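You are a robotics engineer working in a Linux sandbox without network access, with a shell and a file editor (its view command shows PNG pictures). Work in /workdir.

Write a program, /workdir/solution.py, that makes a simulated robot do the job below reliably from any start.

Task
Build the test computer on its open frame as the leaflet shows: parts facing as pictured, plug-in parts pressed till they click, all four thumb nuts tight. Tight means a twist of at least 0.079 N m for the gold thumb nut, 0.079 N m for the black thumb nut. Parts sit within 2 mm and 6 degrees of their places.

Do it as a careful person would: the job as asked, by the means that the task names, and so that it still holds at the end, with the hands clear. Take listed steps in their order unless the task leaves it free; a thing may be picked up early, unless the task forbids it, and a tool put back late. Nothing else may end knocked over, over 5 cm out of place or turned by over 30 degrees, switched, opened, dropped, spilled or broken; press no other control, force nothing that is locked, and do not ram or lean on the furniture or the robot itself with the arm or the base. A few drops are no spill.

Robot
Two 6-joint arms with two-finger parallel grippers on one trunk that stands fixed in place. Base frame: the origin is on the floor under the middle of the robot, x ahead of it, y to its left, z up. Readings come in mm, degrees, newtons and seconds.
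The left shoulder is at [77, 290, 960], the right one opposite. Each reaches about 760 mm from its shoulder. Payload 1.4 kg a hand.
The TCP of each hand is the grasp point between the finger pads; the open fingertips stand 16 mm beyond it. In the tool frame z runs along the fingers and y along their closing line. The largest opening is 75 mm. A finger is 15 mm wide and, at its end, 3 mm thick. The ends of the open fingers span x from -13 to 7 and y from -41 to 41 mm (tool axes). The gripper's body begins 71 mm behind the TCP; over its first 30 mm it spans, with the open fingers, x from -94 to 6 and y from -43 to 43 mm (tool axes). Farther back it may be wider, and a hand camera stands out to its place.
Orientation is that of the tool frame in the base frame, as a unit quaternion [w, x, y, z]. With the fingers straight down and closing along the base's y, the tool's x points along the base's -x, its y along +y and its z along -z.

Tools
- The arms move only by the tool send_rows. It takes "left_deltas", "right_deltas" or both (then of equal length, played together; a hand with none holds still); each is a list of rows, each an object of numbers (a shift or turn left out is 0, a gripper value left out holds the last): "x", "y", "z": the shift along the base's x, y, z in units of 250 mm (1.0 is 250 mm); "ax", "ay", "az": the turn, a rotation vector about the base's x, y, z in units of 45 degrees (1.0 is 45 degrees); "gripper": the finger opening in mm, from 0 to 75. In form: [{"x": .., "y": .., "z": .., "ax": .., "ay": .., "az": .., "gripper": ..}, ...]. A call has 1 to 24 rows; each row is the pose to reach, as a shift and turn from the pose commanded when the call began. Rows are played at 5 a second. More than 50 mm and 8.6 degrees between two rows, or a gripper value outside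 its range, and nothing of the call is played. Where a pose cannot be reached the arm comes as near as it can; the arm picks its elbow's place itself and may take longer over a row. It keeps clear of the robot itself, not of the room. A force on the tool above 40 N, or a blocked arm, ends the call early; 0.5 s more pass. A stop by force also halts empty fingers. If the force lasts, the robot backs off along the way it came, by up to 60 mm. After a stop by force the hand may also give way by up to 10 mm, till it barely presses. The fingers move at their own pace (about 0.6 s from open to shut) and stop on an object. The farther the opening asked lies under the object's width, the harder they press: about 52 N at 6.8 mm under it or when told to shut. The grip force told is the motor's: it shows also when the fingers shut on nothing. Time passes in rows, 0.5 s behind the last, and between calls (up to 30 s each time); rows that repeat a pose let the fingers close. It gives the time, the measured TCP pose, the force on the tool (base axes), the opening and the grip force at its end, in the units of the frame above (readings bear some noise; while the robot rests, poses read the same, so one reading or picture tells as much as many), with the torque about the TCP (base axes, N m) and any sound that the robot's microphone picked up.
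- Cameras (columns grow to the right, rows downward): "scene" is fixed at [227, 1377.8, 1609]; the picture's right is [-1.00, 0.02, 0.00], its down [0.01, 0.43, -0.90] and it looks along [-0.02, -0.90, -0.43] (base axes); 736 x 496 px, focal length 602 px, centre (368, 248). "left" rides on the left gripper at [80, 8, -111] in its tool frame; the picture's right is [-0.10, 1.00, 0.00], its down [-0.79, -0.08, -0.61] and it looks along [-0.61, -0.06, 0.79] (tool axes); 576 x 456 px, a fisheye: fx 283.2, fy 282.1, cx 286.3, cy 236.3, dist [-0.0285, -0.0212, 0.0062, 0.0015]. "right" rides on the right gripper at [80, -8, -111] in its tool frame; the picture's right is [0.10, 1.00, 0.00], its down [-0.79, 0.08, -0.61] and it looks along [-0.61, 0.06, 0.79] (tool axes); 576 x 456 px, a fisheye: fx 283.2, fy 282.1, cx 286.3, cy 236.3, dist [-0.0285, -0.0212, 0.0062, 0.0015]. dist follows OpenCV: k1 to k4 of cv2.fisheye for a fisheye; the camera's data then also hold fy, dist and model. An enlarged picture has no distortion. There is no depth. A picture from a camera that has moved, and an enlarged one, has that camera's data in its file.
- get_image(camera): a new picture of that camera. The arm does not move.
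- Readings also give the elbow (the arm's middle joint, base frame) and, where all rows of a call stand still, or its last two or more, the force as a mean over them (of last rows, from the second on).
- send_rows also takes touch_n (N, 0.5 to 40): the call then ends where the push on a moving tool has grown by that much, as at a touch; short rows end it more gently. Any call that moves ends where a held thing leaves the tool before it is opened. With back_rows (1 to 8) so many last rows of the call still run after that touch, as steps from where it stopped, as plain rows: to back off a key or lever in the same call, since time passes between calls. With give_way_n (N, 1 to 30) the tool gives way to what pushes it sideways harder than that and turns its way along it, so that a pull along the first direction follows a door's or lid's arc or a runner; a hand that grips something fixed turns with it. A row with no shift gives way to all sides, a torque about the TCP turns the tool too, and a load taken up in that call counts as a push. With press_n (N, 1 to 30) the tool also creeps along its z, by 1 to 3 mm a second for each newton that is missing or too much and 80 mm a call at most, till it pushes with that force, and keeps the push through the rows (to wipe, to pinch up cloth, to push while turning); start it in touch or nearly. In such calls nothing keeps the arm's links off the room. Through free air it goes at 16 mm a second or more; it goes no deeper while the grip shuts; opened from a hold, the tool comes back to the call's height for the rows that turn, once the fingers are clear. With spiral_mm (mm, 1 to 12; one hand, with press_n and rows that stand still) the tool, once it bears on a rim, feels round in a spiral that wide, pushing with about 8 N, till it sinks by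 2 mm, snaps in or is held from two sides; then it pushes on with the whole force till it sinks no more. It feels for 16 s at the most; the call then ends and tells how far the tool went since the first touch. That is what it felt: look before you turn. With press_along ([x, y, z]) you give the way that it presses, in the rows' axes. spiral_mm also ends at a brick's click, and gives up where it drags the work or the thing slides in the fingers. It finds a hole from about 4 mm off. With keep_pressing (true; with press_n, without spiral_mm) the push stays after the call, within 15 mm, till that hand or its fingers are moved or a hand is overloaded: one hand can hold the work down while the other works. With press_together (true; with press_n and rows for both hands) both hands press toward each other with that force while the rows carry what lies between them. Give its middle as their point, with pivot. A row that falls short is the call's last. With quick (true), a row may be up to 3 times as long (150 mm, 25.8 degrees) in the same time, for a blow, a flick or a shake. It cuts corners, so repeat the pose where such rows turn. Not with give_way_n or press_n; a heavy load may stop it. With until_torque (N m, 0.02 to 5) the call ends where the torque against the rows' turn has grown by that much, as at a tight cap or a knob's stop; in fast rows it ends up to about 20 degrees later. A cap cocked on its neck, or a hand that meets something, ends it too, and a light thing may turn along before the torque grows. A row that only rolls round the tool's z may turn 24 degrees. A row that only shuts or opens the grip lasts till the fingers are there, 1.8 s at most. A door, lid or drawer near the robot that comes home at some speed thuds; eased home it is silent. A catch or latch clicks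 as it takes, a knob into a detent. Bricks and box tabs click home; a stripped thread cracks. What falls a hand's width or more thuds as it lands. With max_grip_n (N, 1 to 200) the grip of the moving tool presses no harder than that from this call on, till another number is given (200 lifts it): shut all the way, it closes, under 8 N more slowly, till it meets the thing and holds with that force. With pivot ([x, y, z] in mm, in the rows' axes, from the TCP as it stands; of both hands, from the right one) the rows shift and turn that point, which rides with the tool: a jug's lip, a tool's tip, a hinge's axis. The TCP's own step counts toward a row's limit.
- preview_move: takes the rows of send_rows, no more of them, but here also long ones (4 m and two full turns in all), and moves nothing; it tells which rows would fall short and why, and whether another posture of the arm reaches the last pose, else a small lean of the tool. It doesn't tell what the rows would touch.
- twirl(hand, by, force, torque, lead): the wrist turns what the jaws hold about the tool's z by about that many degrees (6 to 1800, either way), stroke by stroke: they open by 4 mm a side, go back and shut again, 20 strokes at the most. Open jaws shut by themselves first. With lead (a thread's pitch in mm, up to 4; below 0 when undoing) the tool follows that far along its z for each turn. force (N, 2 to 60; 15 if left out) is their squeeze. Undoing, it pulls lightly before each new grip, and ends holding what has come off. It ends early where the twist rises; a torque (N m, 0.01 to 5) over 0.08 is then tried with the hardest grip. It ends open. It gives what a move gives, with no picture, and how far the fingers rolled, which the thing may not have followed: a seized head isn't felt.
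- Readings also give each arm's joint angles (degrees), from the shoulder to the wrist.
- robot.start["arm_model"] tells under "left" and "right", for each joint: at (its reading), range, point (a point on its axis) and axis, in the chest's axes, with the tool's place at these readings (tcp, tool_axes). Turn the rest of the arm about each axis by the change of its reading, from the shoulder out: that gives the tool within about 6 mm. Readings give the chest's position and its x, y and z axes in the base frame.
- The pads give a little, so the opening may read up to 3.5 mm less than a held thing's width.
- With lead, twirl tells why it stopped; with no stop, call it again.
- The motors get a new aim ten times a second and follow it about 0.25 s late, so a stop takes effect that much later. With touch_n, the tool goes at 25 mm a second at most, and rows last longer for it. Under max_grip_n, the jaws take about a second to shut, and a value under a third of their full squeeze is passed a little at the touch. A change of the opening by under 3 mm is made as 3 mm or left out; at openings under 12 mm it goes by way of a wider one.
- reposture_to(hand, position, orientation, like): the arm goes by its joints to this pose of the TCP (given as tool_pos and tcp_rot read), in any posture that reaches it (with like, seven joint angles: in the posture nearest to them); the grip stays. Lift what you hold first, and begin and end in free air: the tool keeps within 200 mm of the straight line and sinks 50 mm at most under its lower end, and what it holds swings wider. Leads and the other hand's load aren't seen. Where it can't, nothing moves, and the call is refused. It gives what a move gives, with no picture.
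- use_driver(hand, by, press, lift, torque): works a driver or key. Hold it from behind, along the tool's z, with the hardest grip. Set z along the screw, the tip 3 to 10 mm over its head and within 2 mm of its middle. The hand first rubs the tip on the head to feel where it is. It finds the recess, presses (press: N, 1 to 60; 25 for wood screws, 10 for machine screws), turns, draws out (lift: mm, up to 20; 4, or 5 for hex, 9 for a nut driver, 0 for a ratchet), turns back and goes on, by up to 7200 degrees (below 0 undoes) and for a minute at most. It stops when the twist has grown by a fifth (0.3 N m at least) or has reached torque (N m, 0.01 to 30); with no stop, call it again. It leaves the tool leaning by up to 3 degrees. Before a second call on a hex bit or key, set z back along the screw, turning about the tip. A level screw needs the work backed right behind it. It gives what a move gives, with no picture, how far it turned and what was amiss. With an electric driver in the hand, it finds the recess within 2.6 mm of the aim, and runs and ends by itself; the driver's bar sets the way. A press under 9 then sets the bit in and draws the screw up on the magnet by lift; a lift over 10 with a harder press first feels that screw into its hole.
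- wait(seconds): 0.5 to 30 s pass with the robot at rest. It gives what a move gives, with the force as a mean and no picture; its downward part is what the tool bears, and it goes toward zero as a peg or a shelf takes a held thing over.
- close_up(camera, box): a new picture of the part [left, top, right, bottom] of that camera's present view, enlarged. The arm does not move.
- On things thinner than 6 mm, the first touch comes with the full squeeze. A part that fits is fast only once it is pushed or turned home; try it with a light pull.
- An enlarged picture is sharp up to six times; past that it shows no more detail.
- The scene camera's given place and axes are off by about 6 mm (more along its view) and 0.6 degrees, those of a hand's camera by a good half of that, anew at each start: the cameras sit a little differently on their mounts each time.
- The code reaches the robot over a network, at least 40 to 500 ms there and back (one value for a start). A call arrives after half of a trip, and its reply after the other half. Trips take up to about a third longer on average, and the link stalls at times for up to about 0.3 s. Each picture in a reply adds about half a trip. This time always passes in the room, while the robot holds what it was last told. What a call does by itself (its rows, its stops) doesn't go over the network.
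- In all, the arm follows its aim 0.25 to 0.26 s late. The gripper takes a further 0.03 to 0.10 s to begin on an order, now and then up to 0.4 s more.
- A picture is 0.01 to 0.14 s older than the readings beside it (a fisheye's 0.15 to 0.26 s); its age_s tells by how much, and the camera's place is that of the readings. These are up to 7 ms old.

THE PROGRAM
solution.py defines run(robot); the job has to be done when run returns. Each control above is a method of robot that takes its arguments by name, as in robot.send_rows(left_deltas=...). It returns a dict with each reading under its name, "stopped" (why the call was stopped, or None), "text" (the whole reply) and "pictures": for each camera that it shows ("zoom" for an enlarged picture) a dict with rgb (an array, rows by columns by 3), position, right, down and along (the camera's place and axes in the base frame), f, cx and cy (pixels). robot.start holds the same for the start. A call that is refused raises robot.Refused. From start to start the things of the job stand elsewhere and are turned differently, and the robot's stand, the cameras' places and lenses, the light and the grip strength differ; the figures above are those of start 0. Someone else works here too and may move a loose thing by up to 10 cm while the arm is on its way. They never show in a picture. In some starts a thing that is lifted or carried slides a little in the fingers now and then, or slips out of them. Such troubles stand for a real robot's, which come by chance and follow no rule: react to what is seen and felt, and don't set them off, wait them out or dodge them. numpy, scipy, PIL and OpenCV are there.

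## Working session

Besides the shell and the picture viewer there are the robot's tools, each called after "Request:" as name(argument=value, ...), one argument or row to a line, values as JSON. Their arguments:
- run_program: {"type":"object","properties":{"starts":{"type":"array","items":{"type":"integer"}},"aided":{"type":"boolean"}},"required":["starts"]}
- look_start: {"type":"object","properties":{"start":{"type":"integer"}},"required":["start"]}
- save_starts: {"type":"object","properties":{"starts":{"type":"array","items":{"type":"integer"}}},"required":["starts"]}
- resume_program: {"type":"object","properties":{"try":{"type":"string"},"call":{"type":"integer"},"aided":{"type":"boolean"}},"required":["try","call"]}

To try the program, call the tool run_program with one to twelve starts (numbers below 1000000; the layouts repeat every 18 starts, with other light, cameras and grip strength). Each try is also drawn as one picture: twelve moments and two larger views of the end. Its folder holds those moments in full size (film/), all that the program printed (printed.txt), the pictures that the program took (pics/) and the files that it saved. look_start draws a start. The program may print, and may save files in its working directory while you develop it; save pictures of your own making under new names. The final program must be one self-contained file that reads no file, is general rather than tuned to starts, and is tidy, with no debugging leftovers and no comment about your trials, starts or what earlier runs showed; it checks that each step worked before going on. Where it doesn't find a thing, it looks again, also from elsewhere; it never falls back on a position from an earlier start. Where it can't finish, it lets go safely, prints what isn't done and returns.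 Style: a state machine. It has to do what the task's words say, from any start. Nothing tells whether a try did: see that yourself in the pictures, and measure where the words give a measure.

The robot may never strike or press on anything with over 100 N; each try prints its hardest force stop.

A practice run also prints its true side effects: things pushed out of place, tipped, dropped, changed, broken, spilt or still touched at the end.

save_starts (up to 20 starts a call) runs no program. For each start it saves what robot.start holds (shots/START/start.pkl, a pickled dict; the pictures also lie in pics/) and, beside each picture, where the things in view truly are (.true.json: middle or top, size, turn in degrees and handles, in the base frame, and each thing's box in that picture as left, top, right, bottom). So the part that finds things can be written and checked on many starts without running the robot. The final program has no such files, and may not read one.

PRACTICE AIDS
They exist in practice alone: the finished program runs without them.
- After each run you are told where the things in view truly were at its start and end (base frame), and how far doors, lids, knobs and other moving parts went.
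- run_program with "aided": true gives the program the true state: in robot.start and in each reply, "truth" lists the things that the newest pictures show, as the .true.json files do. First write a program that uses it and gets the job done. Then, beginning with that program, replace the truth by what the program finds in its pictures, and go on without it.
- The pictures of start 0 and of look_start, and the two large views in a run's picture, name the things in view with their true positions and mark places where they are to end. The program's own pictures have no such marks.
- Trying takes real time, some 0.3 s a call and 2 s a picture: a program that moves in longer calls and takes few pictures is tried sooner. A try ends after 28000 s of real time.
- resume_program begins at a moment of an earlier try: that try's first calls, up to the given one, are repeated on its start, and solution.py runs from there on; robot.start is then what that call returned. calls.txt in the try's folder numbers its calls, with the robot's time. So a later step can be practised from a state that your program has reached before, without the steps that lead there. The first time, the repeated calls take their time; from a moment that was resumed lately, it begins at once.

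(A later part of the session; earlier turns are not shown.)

```bash
cd /workdir && ls && wc -l src/*.py dev/*.py
```

```text
dev
dump.py
lib.py
m.py
mk.py
old
p.sh
pics
runs
shots
solution.py
src
start0
tab.py
   143 src/a_geom.py
    68 src/b_kin.py
   480 src/c_vision.py
   209 src/d_models.py
    84 src/d_parts.py
   165 src/e_world.py
   189 src/f_arm.py
   287 src/g_sight.py
   412 src/h_plan.py
   448 src/i_skills.py
   127 src/j_job.py
    26 dev/base0.py
    75 dev/base1.py
    30 dev/cal1.py
    40 dev/cal2.py
     6 dev/ck.py
    28 dev/fake.py
    83 dev/fitmodel.py
     9 dev/go.py
    65 dev/harness.py
    36 dev/kin.py
    28 dev/layouts.py
    47 dev/m_board.py
    29 dev/m_cpu.py
    25 dev/m_finger.py
    25 dev/m_frame.py
    19 dev/m_small.py
    60 dev/m_trayb.py
    49 dev/raw.py
    17 dev/t_bench.py
    34 dev/tools.py
    19 dev/trace.py
    56 dev/x1.py
    31 dev/x2.py
    28 dev/x3.py
    15 dev/x4.py
     6 dev/y1.py
    11 dev/y2.py
    23 dev/y3.py
    17 dev/y4.py
    22 dev/y5.py
     5 dev/y6.py
  3576 total
```

```bash
cd /workdir && cat src/j_job.py && cat dev/go.py dev/harness.py dev/trace.py
```

```text
# ------------------------------------------------------------------- the job

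class Job:
    """The build as a state machine. Each state is a method that gives the name of the next one."""

    PATIENCE = 8

    def __init__(self, robot):
        self.robot, self.scene = robot, Scene(robot)
        self.skills = Skills(self.scene)
        self.planner, self.arms = self.skills.planner, self.scene.arms
        self.steps = seats(self.scene.computer)
        self.goal = self.thing = self.move = self.berth = None
        self.pulls = 8
        self.state, self.troubles, self.searches, self.shunned = "survey", 0, 0, []

    def advance(self):
        try:
            self.state = getattr(self, self.state)()
        except (Trouble, self.robot.Refused) as trouble:
            print(f"Trouble in '{self.state}': {trouble}")
            self.troubles += 1
            self.state = None if self.state == "finish" else "recover" if self.troubles < self.PATIENCE else "finish"

    def survey(self):
        for arm in self.arms:
            self.skills.park(arm)
        for arm, outlook in itertools.product(self.arms, OUTLOOKS):
            self.skills.look_from(arm, outlook, first=True)
        return "choose"

    def choose(self):
        """Takes up the next step of the leaflet, once the frame stands within easy reach."""
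        if not self.steps:
            return "finish"
        self.goal = self.steps[0]
        if self.scene.computer.local is None:
            return "search"
        if self.pulls:
            return "arrange"
        things = [thing for thing in self.scene.named(self.goal.name) if thing.local is not None]
        return self.decide(things) if things else "search"

    def decide(self, things):
        """Plans for the one of some things that is easiest to bring to the goal."""
        held = [arm.load for arm in self.arms if arm.load is not None]
        moves = [(self.planner.plan(thing, self.goal, self.shunned), thing) for thing in held or things]
        self.move, self.thing = min(moves, key=lambda entry: entry[0].cost if entry[0] else np.inf)
        trace("choose", self.thing.name, *((self.move.action, self.move.arm.side, self.move.cost, self.move.opening, (self.move.place @ self.move.grasp)[:3, 2], self.move.place[:3, 3]) if self.move else ()))
        return self.move.action if self.move else "coax"

    def arrange(self):
        """Clears the way for the frame and plans the next pull at it."""
        computer = self.scene.computer
        self.berth = self.planner.berth() if self.berth is None else self.berth
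        lane = self.planner.lane(self.berth, 22.0)
        things = [thing for thing in self.scene.placed() if thing is not computer and self.scene.is_loose(thing)
                  and lane.distance(apply(thing.pose, thing.shape.corners)).min() <= 0.0]
        if gap(computer.pose, self.berth)[0] > 22.0 or any(arm.load for arm in self.arms):
            if things or any(arm.load for arm in self.arms):
                self.goal = Aside(Relief([(lane, pose())]))
                return self.decide(things)
            self.move = self.planner.pull(self.berth)
            trace("pull", gap(computer.pose, self.berth), *((self.move.arm.side, self.move.shift, self.move.grasp[:3, 3]) if self.move else ()))
            if self.move is not None:
                self.pulls -= 1
                return "draw"
        self.pulls = 0
        return "choose"

    def draw(self):
        self.skills.draw(self.move)
        return "choose"

    def search(self):
        """Looks round for a thing that has gone missing, from another place each time."""
        self.searches += 1
        if self.searches > 3 * len(OUTLOOKS):
            raise Trouble(f"no {self.goal.name} is to be seen")
        self.skills.look_from(self.arms[self.searches % 2], OUTLOOKS[self.searches // 2 % len(OUTLOOKS)])
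        return "choose"

    def coax(self):
        raise Trouble(f"the {self.thing.name} cannot be got hold of")

    def pick(self):
        self.skills.pick(self.move, self.thing)
        return "choose"

    def put_down(self):
        self.skills.put_down(self.move)
        return "choose"

    def hand_over(self):
        self.skills.hand_over(self.move, self.thing)
        return "choose"

    def deliver(self):
        if isinstance(self.goal, Aside):
            return "put_down"
        self.goal.local = inverse(self.scene.computer.pose) @ self.move.place
        (self.skills.fasten if self.goal.screwed else self.skills.fit)(self.move, self.goal)
        return "check"

    def check(self):
        across, height = self.skills.inspect(self.move.arm, self.thing, self.goal)
        if across > 2.0 or height > 2.0:
            raise Trouble(f"the {self.thing.name} does not sit right")
        self.skills.join(self.thing, self.goal)
        self.steps.pop(0)
        self.troubles, self.searches, self.shunned = 0, 0, []
        return "choose"

    def recover(self):
        return "finish"

    def finish(self):
        for step in self.steps:
            print(f"Not done: the {step.name}")


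def run(robot):
    job = Job(robot)
    while job.state is not None:
        job.advance()
OPT={}
def run(robot):
    if 'at' in OPT:
        robot,job=restore(robot,*OPT['at']); fresh(job)
        if 'state' in OPT: job.state=OPT['state']
        if 'prep' in OPT: OPT['prep'](job)
    else:
        robot=Proxy(robot); job=Job(robot)
    drive(robot,job,until=OPT.get('until'),stop_on_trouble=OPT.get('stop',False),skip=OPT.get('skip',()))
import io, sys, types
class Proxy:
    def __init__(s,robot,n=0): s.t=0; s._r=robot; s.n=n; s.start=robot.start; s.Refused=robot.Refused
    def __getattr__(s,name):
        if name.startswith('_'): raise AttributeError(name)
        f=getattr(s._r,name)
        def g(**k):
            s.n+=1; r=f(**k); s.t=r.get('t',s.t)
            h=[l for l in r.get('text','').splitlines() if l.startswith('heard')]
            if h or r.get('stopped') or 'out of reach' in r.get('text',''): print('   #%d %s %s %s'%(s.n,name,h,r.get('stopped')),[l for l in r['text'].splitlines() if 'reach' in l or 'body' in l])
            return r
        return g
G=globals()
class Pk(pickle.Pickler):
    def persistent_id(s,o):
        if isinstance(o,Proxy): return 'robot'
        if isinstance(o,type) and G.get(o.__name__) is o and o.__module__==G['__name__']: return 'class:'+o.__name__
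        if 'Kind' in G and isinstance(o,Kind) and getattr(o,'key',None): return 'kind:'+o.key
        if isinstance(o,np.ndarray) and o.size>200000: return 'none'
        if isinstance(o,Relief): return 'none'
class Up(pickle.Unpickler):
    def persistent_load(s,p):
        if p=='robot': return s.robot
        if p=='none': return None
        if p.startswith('kind:'): return s.kinds[p[5:]]
        return G[p[6:]]
def save(robot,obj,tag=''):
    for n,k in obj.scene.kinds.items(): k.key=n
    with open('ck%04d.pkl'%robot.n,'wb') as f: Pk(f).dump((obj,TR['n']))
    print('== checkpoint',robot.n,tag)
def restore(robot,run,call):
    robot=Proxy(robot,call)
    u=Up(open(glob.glob('/workdir/runs/%s*/ck%04d.pkl'%(run,call))[0],'rb')); u.robot=robot; u.kinds=catalogue()
    obj,TR['n']=u.load()
    sk=getattr(obj,'skills',obj); sk.planner.__dict__.pop('bare',None)
    for a in obj.scene.arms: a.__dict__.setdefault('clicks',0)
    for t in obj.scene.things:
        if t is not obj.scene.computer: t.shape=t.kind.shape
    return robot,obj
import glob
def where(scene):
    for t in scene.things: print('  %-14s'%t.name,None if t.local is None else ((t.middle-scene.bench.pose[:3,3]).round(1).tolist(),round(heading(t.pose)),round(lean(t.pose))),t.seen)
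def rel(K,thing,local):
    d=inverse(K.scene.computer.pose@local)@thing.pose; return 'rel %s %s'%(d[:3,3].round(2),turn_of(d).round(1))
def snap(K,A,points,margin=20):
    v=K.scene.zoom(A,points,margin); TR['n']+=1; cv2.imwrite('m%03d.jpg'%TR['n'],np.clip(v.rgb,0,255).astype(np.uint8)[::-1,::-1,::-1]); print('snap',TR['n'])

def drive(robot,job,until=None,stop_on_trouble=True,skip=()):
    """runs the state machine with checkpoints"""
    t0=time.time()
    while job.state is not None:
        st=job.state
        while job.state=='choose' and job.steps and job.steps[0].name in skip: job.steps.pop(0)
        if st not in('choose',): save(robot,job,'%s %s t=%.0f real=%.0f'%(st,job.thing and job.thing.name,robot.t,time.time()-t0))
        if until and until(job): return
        if st=='recover' and stop_on_trouble: return
        job.advance()
    print('END calls',robot.n,'t',robot.t,'real %.0f'%(time.time()-t0))
def fresh(job,keep=False):
    """new step definitions for a restored job"""
    new=seats(job.scene.computer); n=len(job.steps); 
    new=new[len(new)-n:]
    if n and job.goal is job.steps[0]:
        new[0].local=job.goal.local; new[0].clicked=job.goal.clicked; job.goal=new[0]
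    job.steps=new
import pickle, time, os
np.set_printoptions(linewidth=200,suppress=True,precision=2)
TR={'n':0,'save':True,'dir':'.','quiet':False}
def overlay(view,things,others=(),most=1500):
    im=np.ascontiguousarray(np.clip(view.rgb,0,255).astype(np.uint8))
    for k,(sh,T) in enumerate(things):
        o=Outline(view,sh,T,others,most)
        for p,w in zip(view.project(apply(T,o.points)),o.weight):
            cv2.circle(im,(int(round(p[0]*8)),int(round(p[1]*8))),6,(255,0,255) if w==1 else (255,255,0) if w>.5 else (0,255,255),-1,cv2.LINE_AA,3)
    return im
def trace(what,*a):
    if what in('measure','identify'):
        name,m,good,view,scene=a; TR['n']+=1
        if not TR['quiet']: print('%03d %s %-13s %s q%.2f s%.2f c%.2f n%d su%.1f tw%s @%s'%(TR['n'],what[:4],name,'ok ' if good else 'BAD',m.quality,m.support,m.colours,m.count,m.surprise,m.twist.round(1),m.frame[:3,3].round(1)))
        if TR['save']:
            im=overlay(view,[(m.shape,m.frame)],m.others)[::-1,::-1].copy()
            cv2.putText(im,'%d %s %.2f'%(TR['n'],name,m.quality),(4,18),0,.6,(0,255,0) if good else (255,0,0),2)
            cv2.imwrite(os.path.join(TR['dir'],'m%03d.jpg'%TR['n']),im[...,::-1],[cv2.IMWRITE_JPEG_QUALITY,88])
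    elif not TR['quiet']: print(what,*[np.round(x,2) if isinstance(x,(np.ndarray,float)) else x for x in a])
```

Request:
run_program(
  starts=[10,7],
)

```text
start 10: the program ran to its end; ended at 90 s after 75 calls; force stops 0; side effects: none; picture: runs/039_start10/film.png
truly, at the start (base frame, mm): open test frame middle [507.0, 146.0, 756.0], turned -88.0 degrees; bare mainboard middle [515.0, 395.0, 776.0], turned -90.0 degrees; desktop processor middle [365.0, 455.0, 758.0], turned -90.0 degrees; contact frame middle [365.0, 360.0, 759.0], turned -90.0 degrees; gold thumb nut middle [434.0, 0.0, 747.0], turned -12.0 degrees; black thumb nut middle [321.0, 263.0, 747.0], turned -99.0 degrees; purple memory module middle [349.0, -110.0, 760.0], turned -90.0 degrees; gold thumb nut middle [364.0, 230.0, 747.0], turned -158.0 degrees; black thumb nut middle [362.0, 23.0, 747.0], turned 85.0 degrees; purple memory module middle [390.0, -110.0, 760.0], turned -90.0 degrees; chipset heat sink middle [312.0, 23.0, 749.0], turned -159.0 degrees; start button module middle [341.0, 128.0, 748.0], turned -52.0 degrees; plug-in power module middle [370.0, -227.0, 763.0], turned -90.0 degrees; tower cooler middle [577.0, -315.0, 767.0], turned 15.0 degrees; cooler fan middle [507.0, -39.0, 784.0], turned -54.0 degrees; slim graphics card middle [515.0, -230.0, 783.0], turned -90.0 degrees
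truly, at the end (base frame, mm): open test frame middle [507.0, 146.0, 756.0], turned -88.0 degrees; bare mainboard middle [515.0, 395.0, 776.0], turned -90.0 degrees; desktop processor middle [365.0, 455.0, 758.0], turned -90.0 degrees; contact frame middle [365.0, 360.0, 759.0], turned -90.0 degrees; gold thumb nut middle [434.0, 0.0, 747.0], turned -12.0 degrees; black thumb nut middle [321.0, 263.0, 747.0], turned -99.0 degrees; purple memory module middle [349.0, -110.0, 760.0], turned -90.0 degrees; gold thumb nut middle [364.0, 230.0, 747.0], turned -158.0 degrees; black thumb nut middle [362.0, 23.0, 747.0], turned 85.0 degrees; purple memory module middle [390.0, -110.0, 760.0], turned -90.0 degrees; chipset heat sink middle [357.0, 563.0, 750.0], turned 90.0 degrees; start button module middle [341.0, 128.0, 748.0], turned -52.0 degrees; plug-in power module middle [370.0, -227.0, 763.0], turned -90.0 degrees; tower cooler middle [577.0, -315.0, 767.0], turned 15.0 degrees; cooler fan middle [507.0, -39.0, 784.0], turned -54.0 degrees; slim graphics card middle [515.0, -230.0, 783.0], turned -90.0 degrees
memory        ok  q0.75 s0.72 c0.78 n439 su0.4 tw[ 0.1 -0.2 -0.3  0.1 -0.1 -0.1] @[ 344.6 -105.9  743.7]
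022 meas memory        ok  q0.83 s0.81 c0.85 n288 su0.4 tw[ 0.2 -0.1 -0.1  0.   0.6 -0.1] @[ 387.3 -105.8  743.9]
023 meas black nut     ok  q0.63 s0.70 c0.57 n319 su2.1 tw[ 0.8 -0.4  0.1 -0.6  0.6  5.4] @[358.8  27.  740.2]
024 iden cooler        ok  q0.67 s0.56 c0.79 n74 su1.2 tw[-4.4  5.   0.3 -0.4 -0.1  9.5] @[ 562.7 -272.5  805.7]
025 iden fan           ok  q0.77 s0.82 c0.72 n382 su1.2 tw[ 4.  -0.8 -2.3 -0.4  0.3  7.3] @[504.3 -36.6 781.7]
026 meas tray          ok  q0.70 s0.70 c0.69 n572 su0.5 tw[ 0.7  0.6  0.5  0.1 -0.1 -0. ] @[512.3 399.9 740.6]
027 meas fingers       ok  q0.73 s0.78 c0.68 n376 su2.2 tw[ 5.2 -0.2 -3.9 -0.2 -0.1  0. ] @[ 403.  -419.   995.9]
028 meas tray          ok  q0.71 s0.73 c0.70 n406 su2.2 tw[-5.2 23.8  9.4  2.6  2.4  0.1] @[503.7 425.1 772. ]
029 meas card          ok  q0.65 s0.70 c0.60 n516 su0.9 tw[-0.7 -0.3  0.   0.1 -0.2 -0.2] @[ 511.1 -233.3  744. ]
030 meas power module  ok  q0.81 s0.77 c0.85 n474 su1.7 tw[ 0.2  0.8 -2.2 -0.3  0.5  0.2] @[ 366.5 -222.3  741.8]
031 meas tray          ok  q0.71 s0.69 c0.73 n358 su3.0 tw[ 4.6 -3.5 -1.1 -0.1  0.2 -0. ] @[516.3 395.7 738. ]
032 meas drive         ok  q0.72 s0.70 c0.75 n387 su0.9 tw[-0.4 -0.1  0.6  0.6  0.2  0.2] @[ 491.  -168.3  744.6]
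033 meas black nut     ok  q0.59 s0.76 c0.47 n340 su1.1 tw[ 3.3 -0.5  1.1 -0.1 -0.7 -0.5] @[362.2  26.4 741.1]
== checkpoint 62 arrange None t=56 real=95
choose heat sink pick left 1.34 33.4 [-0. -0. -1.] [307.57  27.42 739.98]
== checkpoint 62 pick heat sink t=56 real=99
034 meas heat sink     ok  q0.71 s0.75 c0.67 n492 su0.7 tw[-0.3 -1.  -0.6 -0.2 -0.  -0.1] @[307.3  26.4 739.4]
035 meas heat sink     ok  q0.59 s0.69 c0.50 n480 su0.5 tw[ 0.2 -0.1 -0.  -0.  -0.2 -0. ] @[307.5  27.  739.9]
close_on miss [1.92 2.75 1.11]
close_on miss [0.14 0.31 1.78]
close_on miss [ 0.29 -0.08  0.45]
gripped 19.0 20.0
== checkpoint 73 arrange heat sink t=84 real=123
choose heat sink deliver left 0.39 33.4 [-0.  0. -1.] [350. 540. 740.]
== checkpoint 73 deliver heat sink t=84 real=124
== checkpoint 73 put_down heat sink t=84 real=124
   #74 send_rows [] stopped in row 23 (left hand): the held thing left the tool; the commanded pose is now the measured one []
Trouble in 'put_down': the left arm was stopped: stopped in row 23 (left hand): the held thing left the tool; the commanded pose is now the measured one
== checkpoint 75 recover heat sink t=90 real=131

start 7: the program ran to its end; ended at 494 s after 251 calls; force stops 0; side effects: wpc board nut0 is still touched; picture: runs/039_start7/film.png
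truly, at the start (base frame, mm): open test frame middle [629.0, 186.0, 756.0], turned -81.0 degrees; bare mainboard middle [615.0, 445.0, 776.0], turned -90.0 degrees; desktop processor middle [465.0, 501.0, 758.0], turned -90.0 degrees; contact frame middle [475.0, 408.0, 759.0], turned -89.0 degrees; gold thumb nut middle [472.0, 283.0, 747.0], turned 124.0 degrees; black thumb nut middle [484.0, 238.0, 747.0], turned 176.0 degrees; purple memory module middle [449.0, -60.0, 760.0], turned -90.0 degrees; gold thumb nut middle [392.0, 433.0, 747.0], turned -131.0 degrees; black thumb nut middle [440.0, 205.0, 747.0], turned -49.0 degrees; purple memory module middle [490.0, -60.0, 760.0], turned -90.0 degrees; chipset heat sink middle [412.0, 83.0, 749.0], turned 3.0 degrees; start button module middle [414.0, -208.0, 748.0], turned 95.0 degrees; plug-in power module middle [470.0, -177.0, 763.0], turned -90.0 degrees; tower cooler middle [579.0, -35.0, 774.0], turned -103.0 degrees; cooler fan middle [524.0, -262.0, 755.0], turned -127.0 degrees; slim graphics card middle [615.0, -180.0, 783.0], turned -90.0 degrees
truly, at the end (base frame, mm): open test frame middle [520.0, 192.0, 756.0], turned -86.0 degrees; bare mainboard middle [519.0, 212.0, 777.0], turned -86.0 degrees; contact frame middle [475.0, 408.0, 759.0], turned -89.0 degrees; gold thumb nut middle [436.0, 285.0, 796.0], turned 41.0 degrees; black thumb nut middle [401.0, 465.0, 747.0], turned 172.0 degrees; purple memory module middle [449.0, -60.0, 760.0], turned -90.0 degrees; gold thumb nut middle [392.0, 433.0, 747.0], turned -131.0 degrees; black thumb nut middle [401.0, 395.0, 747.0], turned -54.0 degrees; purple memory module middle [490.0, -60.0, 760.0], turned -90.0 degrees; start button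 module middle [414.0, -208.0, 748.0], turned 95.0 degrees; plug-in power module middle [470.0, -177.0, 763.0], turned -90.0 degrees; tower cooler middle [579.0, -35.0, 774.0], turned -103.0 degrees; cooler fan middle [524.0, -262.0, 755.0], turned -127.0 degrees; slim graphics card middle [615.0, -180.0, 783.0], turned -90.0 degrees; test drive middle [595.0, -123.0, 794.0], turned -90.0 degrees; yellow power lead middle [628.0, -370.0, 743.0]
ose_on miss [ 1.28 -0.01 -0.91]
gripped 26.9 27.3
choose mainboard deliver left 1.61 40.7 [-0.02  0.26 -0.96] [517.68 215.36 762.2 ]
== checkpoint 221 deliver mainboard t=423 real=490
067 meas frame         ok  q0.74 s0.84 c0.65 n191 su2.7 tw[ 0.6  3.2  1.4  0.2 -0.2  0.4] @[519.5 198.7 741.4]
068 meas mainboard     ok  q0.66 s0.64 c0.68 n505 su0.7 tw[-0.1 -0.9 -0.2 -0.  -0.  -0.3] @[517.  216.4 784.2]
069 meas frame         ok  q0.79 s0.84 c0.74 n207 su2.2 tw[ 0.3  0.7 -0.5  0.   0.   0.1] @[519.  197.9 739.6]
070 meas mainboard     ok  q0.66 s0.64 c0.69 n505 su0.1 tw[-0.  0.  0. -0.  0.  0.] @[516.1 217.7 775.5]
hover [-1.72  0.32] 12.62 13.85 [ 0.1   0.25 -0.14 -0.34  0.22  0.11]
hover [-2.24 -0.26] 10.57 11.77 [-0.13  0.06 -0.25 -0.15  0.07 -0.07]
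hover [ 1.15 -1.01] 12.38 13.03 [ 0.01 -0.27  0.8  -0.62  0.12  0.1 ]
hover [-1.01  0.61] 11.17 11.29 [ 0.01  0.02 -0.17  0.08  0.04 -0.16]
lower [ 0.64 -0.42] [8.83 9.75] [-2.1  0.2 -1.1] 
bear 4.0 [-1.59 -1.82] [4.79 7.66] [ 0.6  0.7 -2.6] 
stir [-1.68 -0.61] [0.21 2.16] [ 1.1 -0.6 -0.5] 
lower [0.25 0.76] [0.37 0.99] [-1.6  0.4 -0.3] 
bear 5 [-0.9   0.65] [-0.22  1.  ] [-0.8  0.2  0.2] 
== checkpoint 236 check mainboard t=460 real=539
071 meas frame         ok  q0.72 s0.78 c0.67 n357 su1.7 tw[-1.2  1.  -0.2 -0.   0.2  0.1] @[517.7 198.5 739.8]
072 meas mainboard     ok  q0.66 s0.64 c0.68 n503 su1.3 tw[ 0.2  1.6 -0.2 -0.2 -0.4  0. ] @[517.8 218.6 762.7]
inspect [0.48 0.95] -0.11 1.04
choose gold nut pick left 3.04 26.9 [ 0.  0. -1.] [399.62 370.81 740.02]
== checkpoint 238 pick gold nut t=462 real=543
073 meas gold nut      ok  q0.70 s0.62 c0.78 n382 su1.8 tw[ 0.7 -2.6  0.8 -0.4 -0.1  3.3] @[400.3 368.2 740.8]
074 meas gold nut      ok  q0.56 s0.55 c0.56 n402 su1.3 tw[ 0.   0.3  0.1 -0.3  0.5 -0.5] @[400.1 369.7 740. ]
close_on miss [-1.03  0.3   2.09]
close_on miss [-0.72 -1.06  1.14]
close_on miss [-0.36 -0.52  0.69]
gripped 12.8 13.5
choose gold nut deliver left 0.86 26.9 [-0.01 -0.   -1.  ] [434.74 290.14 762.5 ]
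== checkpoint 249 deliver gold nut t=489 real=567
075 meas frame         ok  q0.56 s0.55 c0.57 n313 su1.3 tw[-0.6 -0.8  0.8 -0.2  0.1 -0. ] @[518.2 196.5 740.8]
076 meas gold nut      BAD q0.38 s0.33 c0.44 n218 su2.8 tw[ 3.3  0.  -5.3 -0.9  0.9 -0.1] @[437.8 290.4 782.7]
077 meas gold nut      BAD q0.39 s0.35 c0.44 n212 su1.5 tw[ 3.3  0.1 -5.6 -1.9 -0.6 -0.8] @[438.  290.4 782.4]
Trouble in 'deliver': the gold nut is not seen where it should be
== checkpoint 251 recover gold nut t=494 real=575
```

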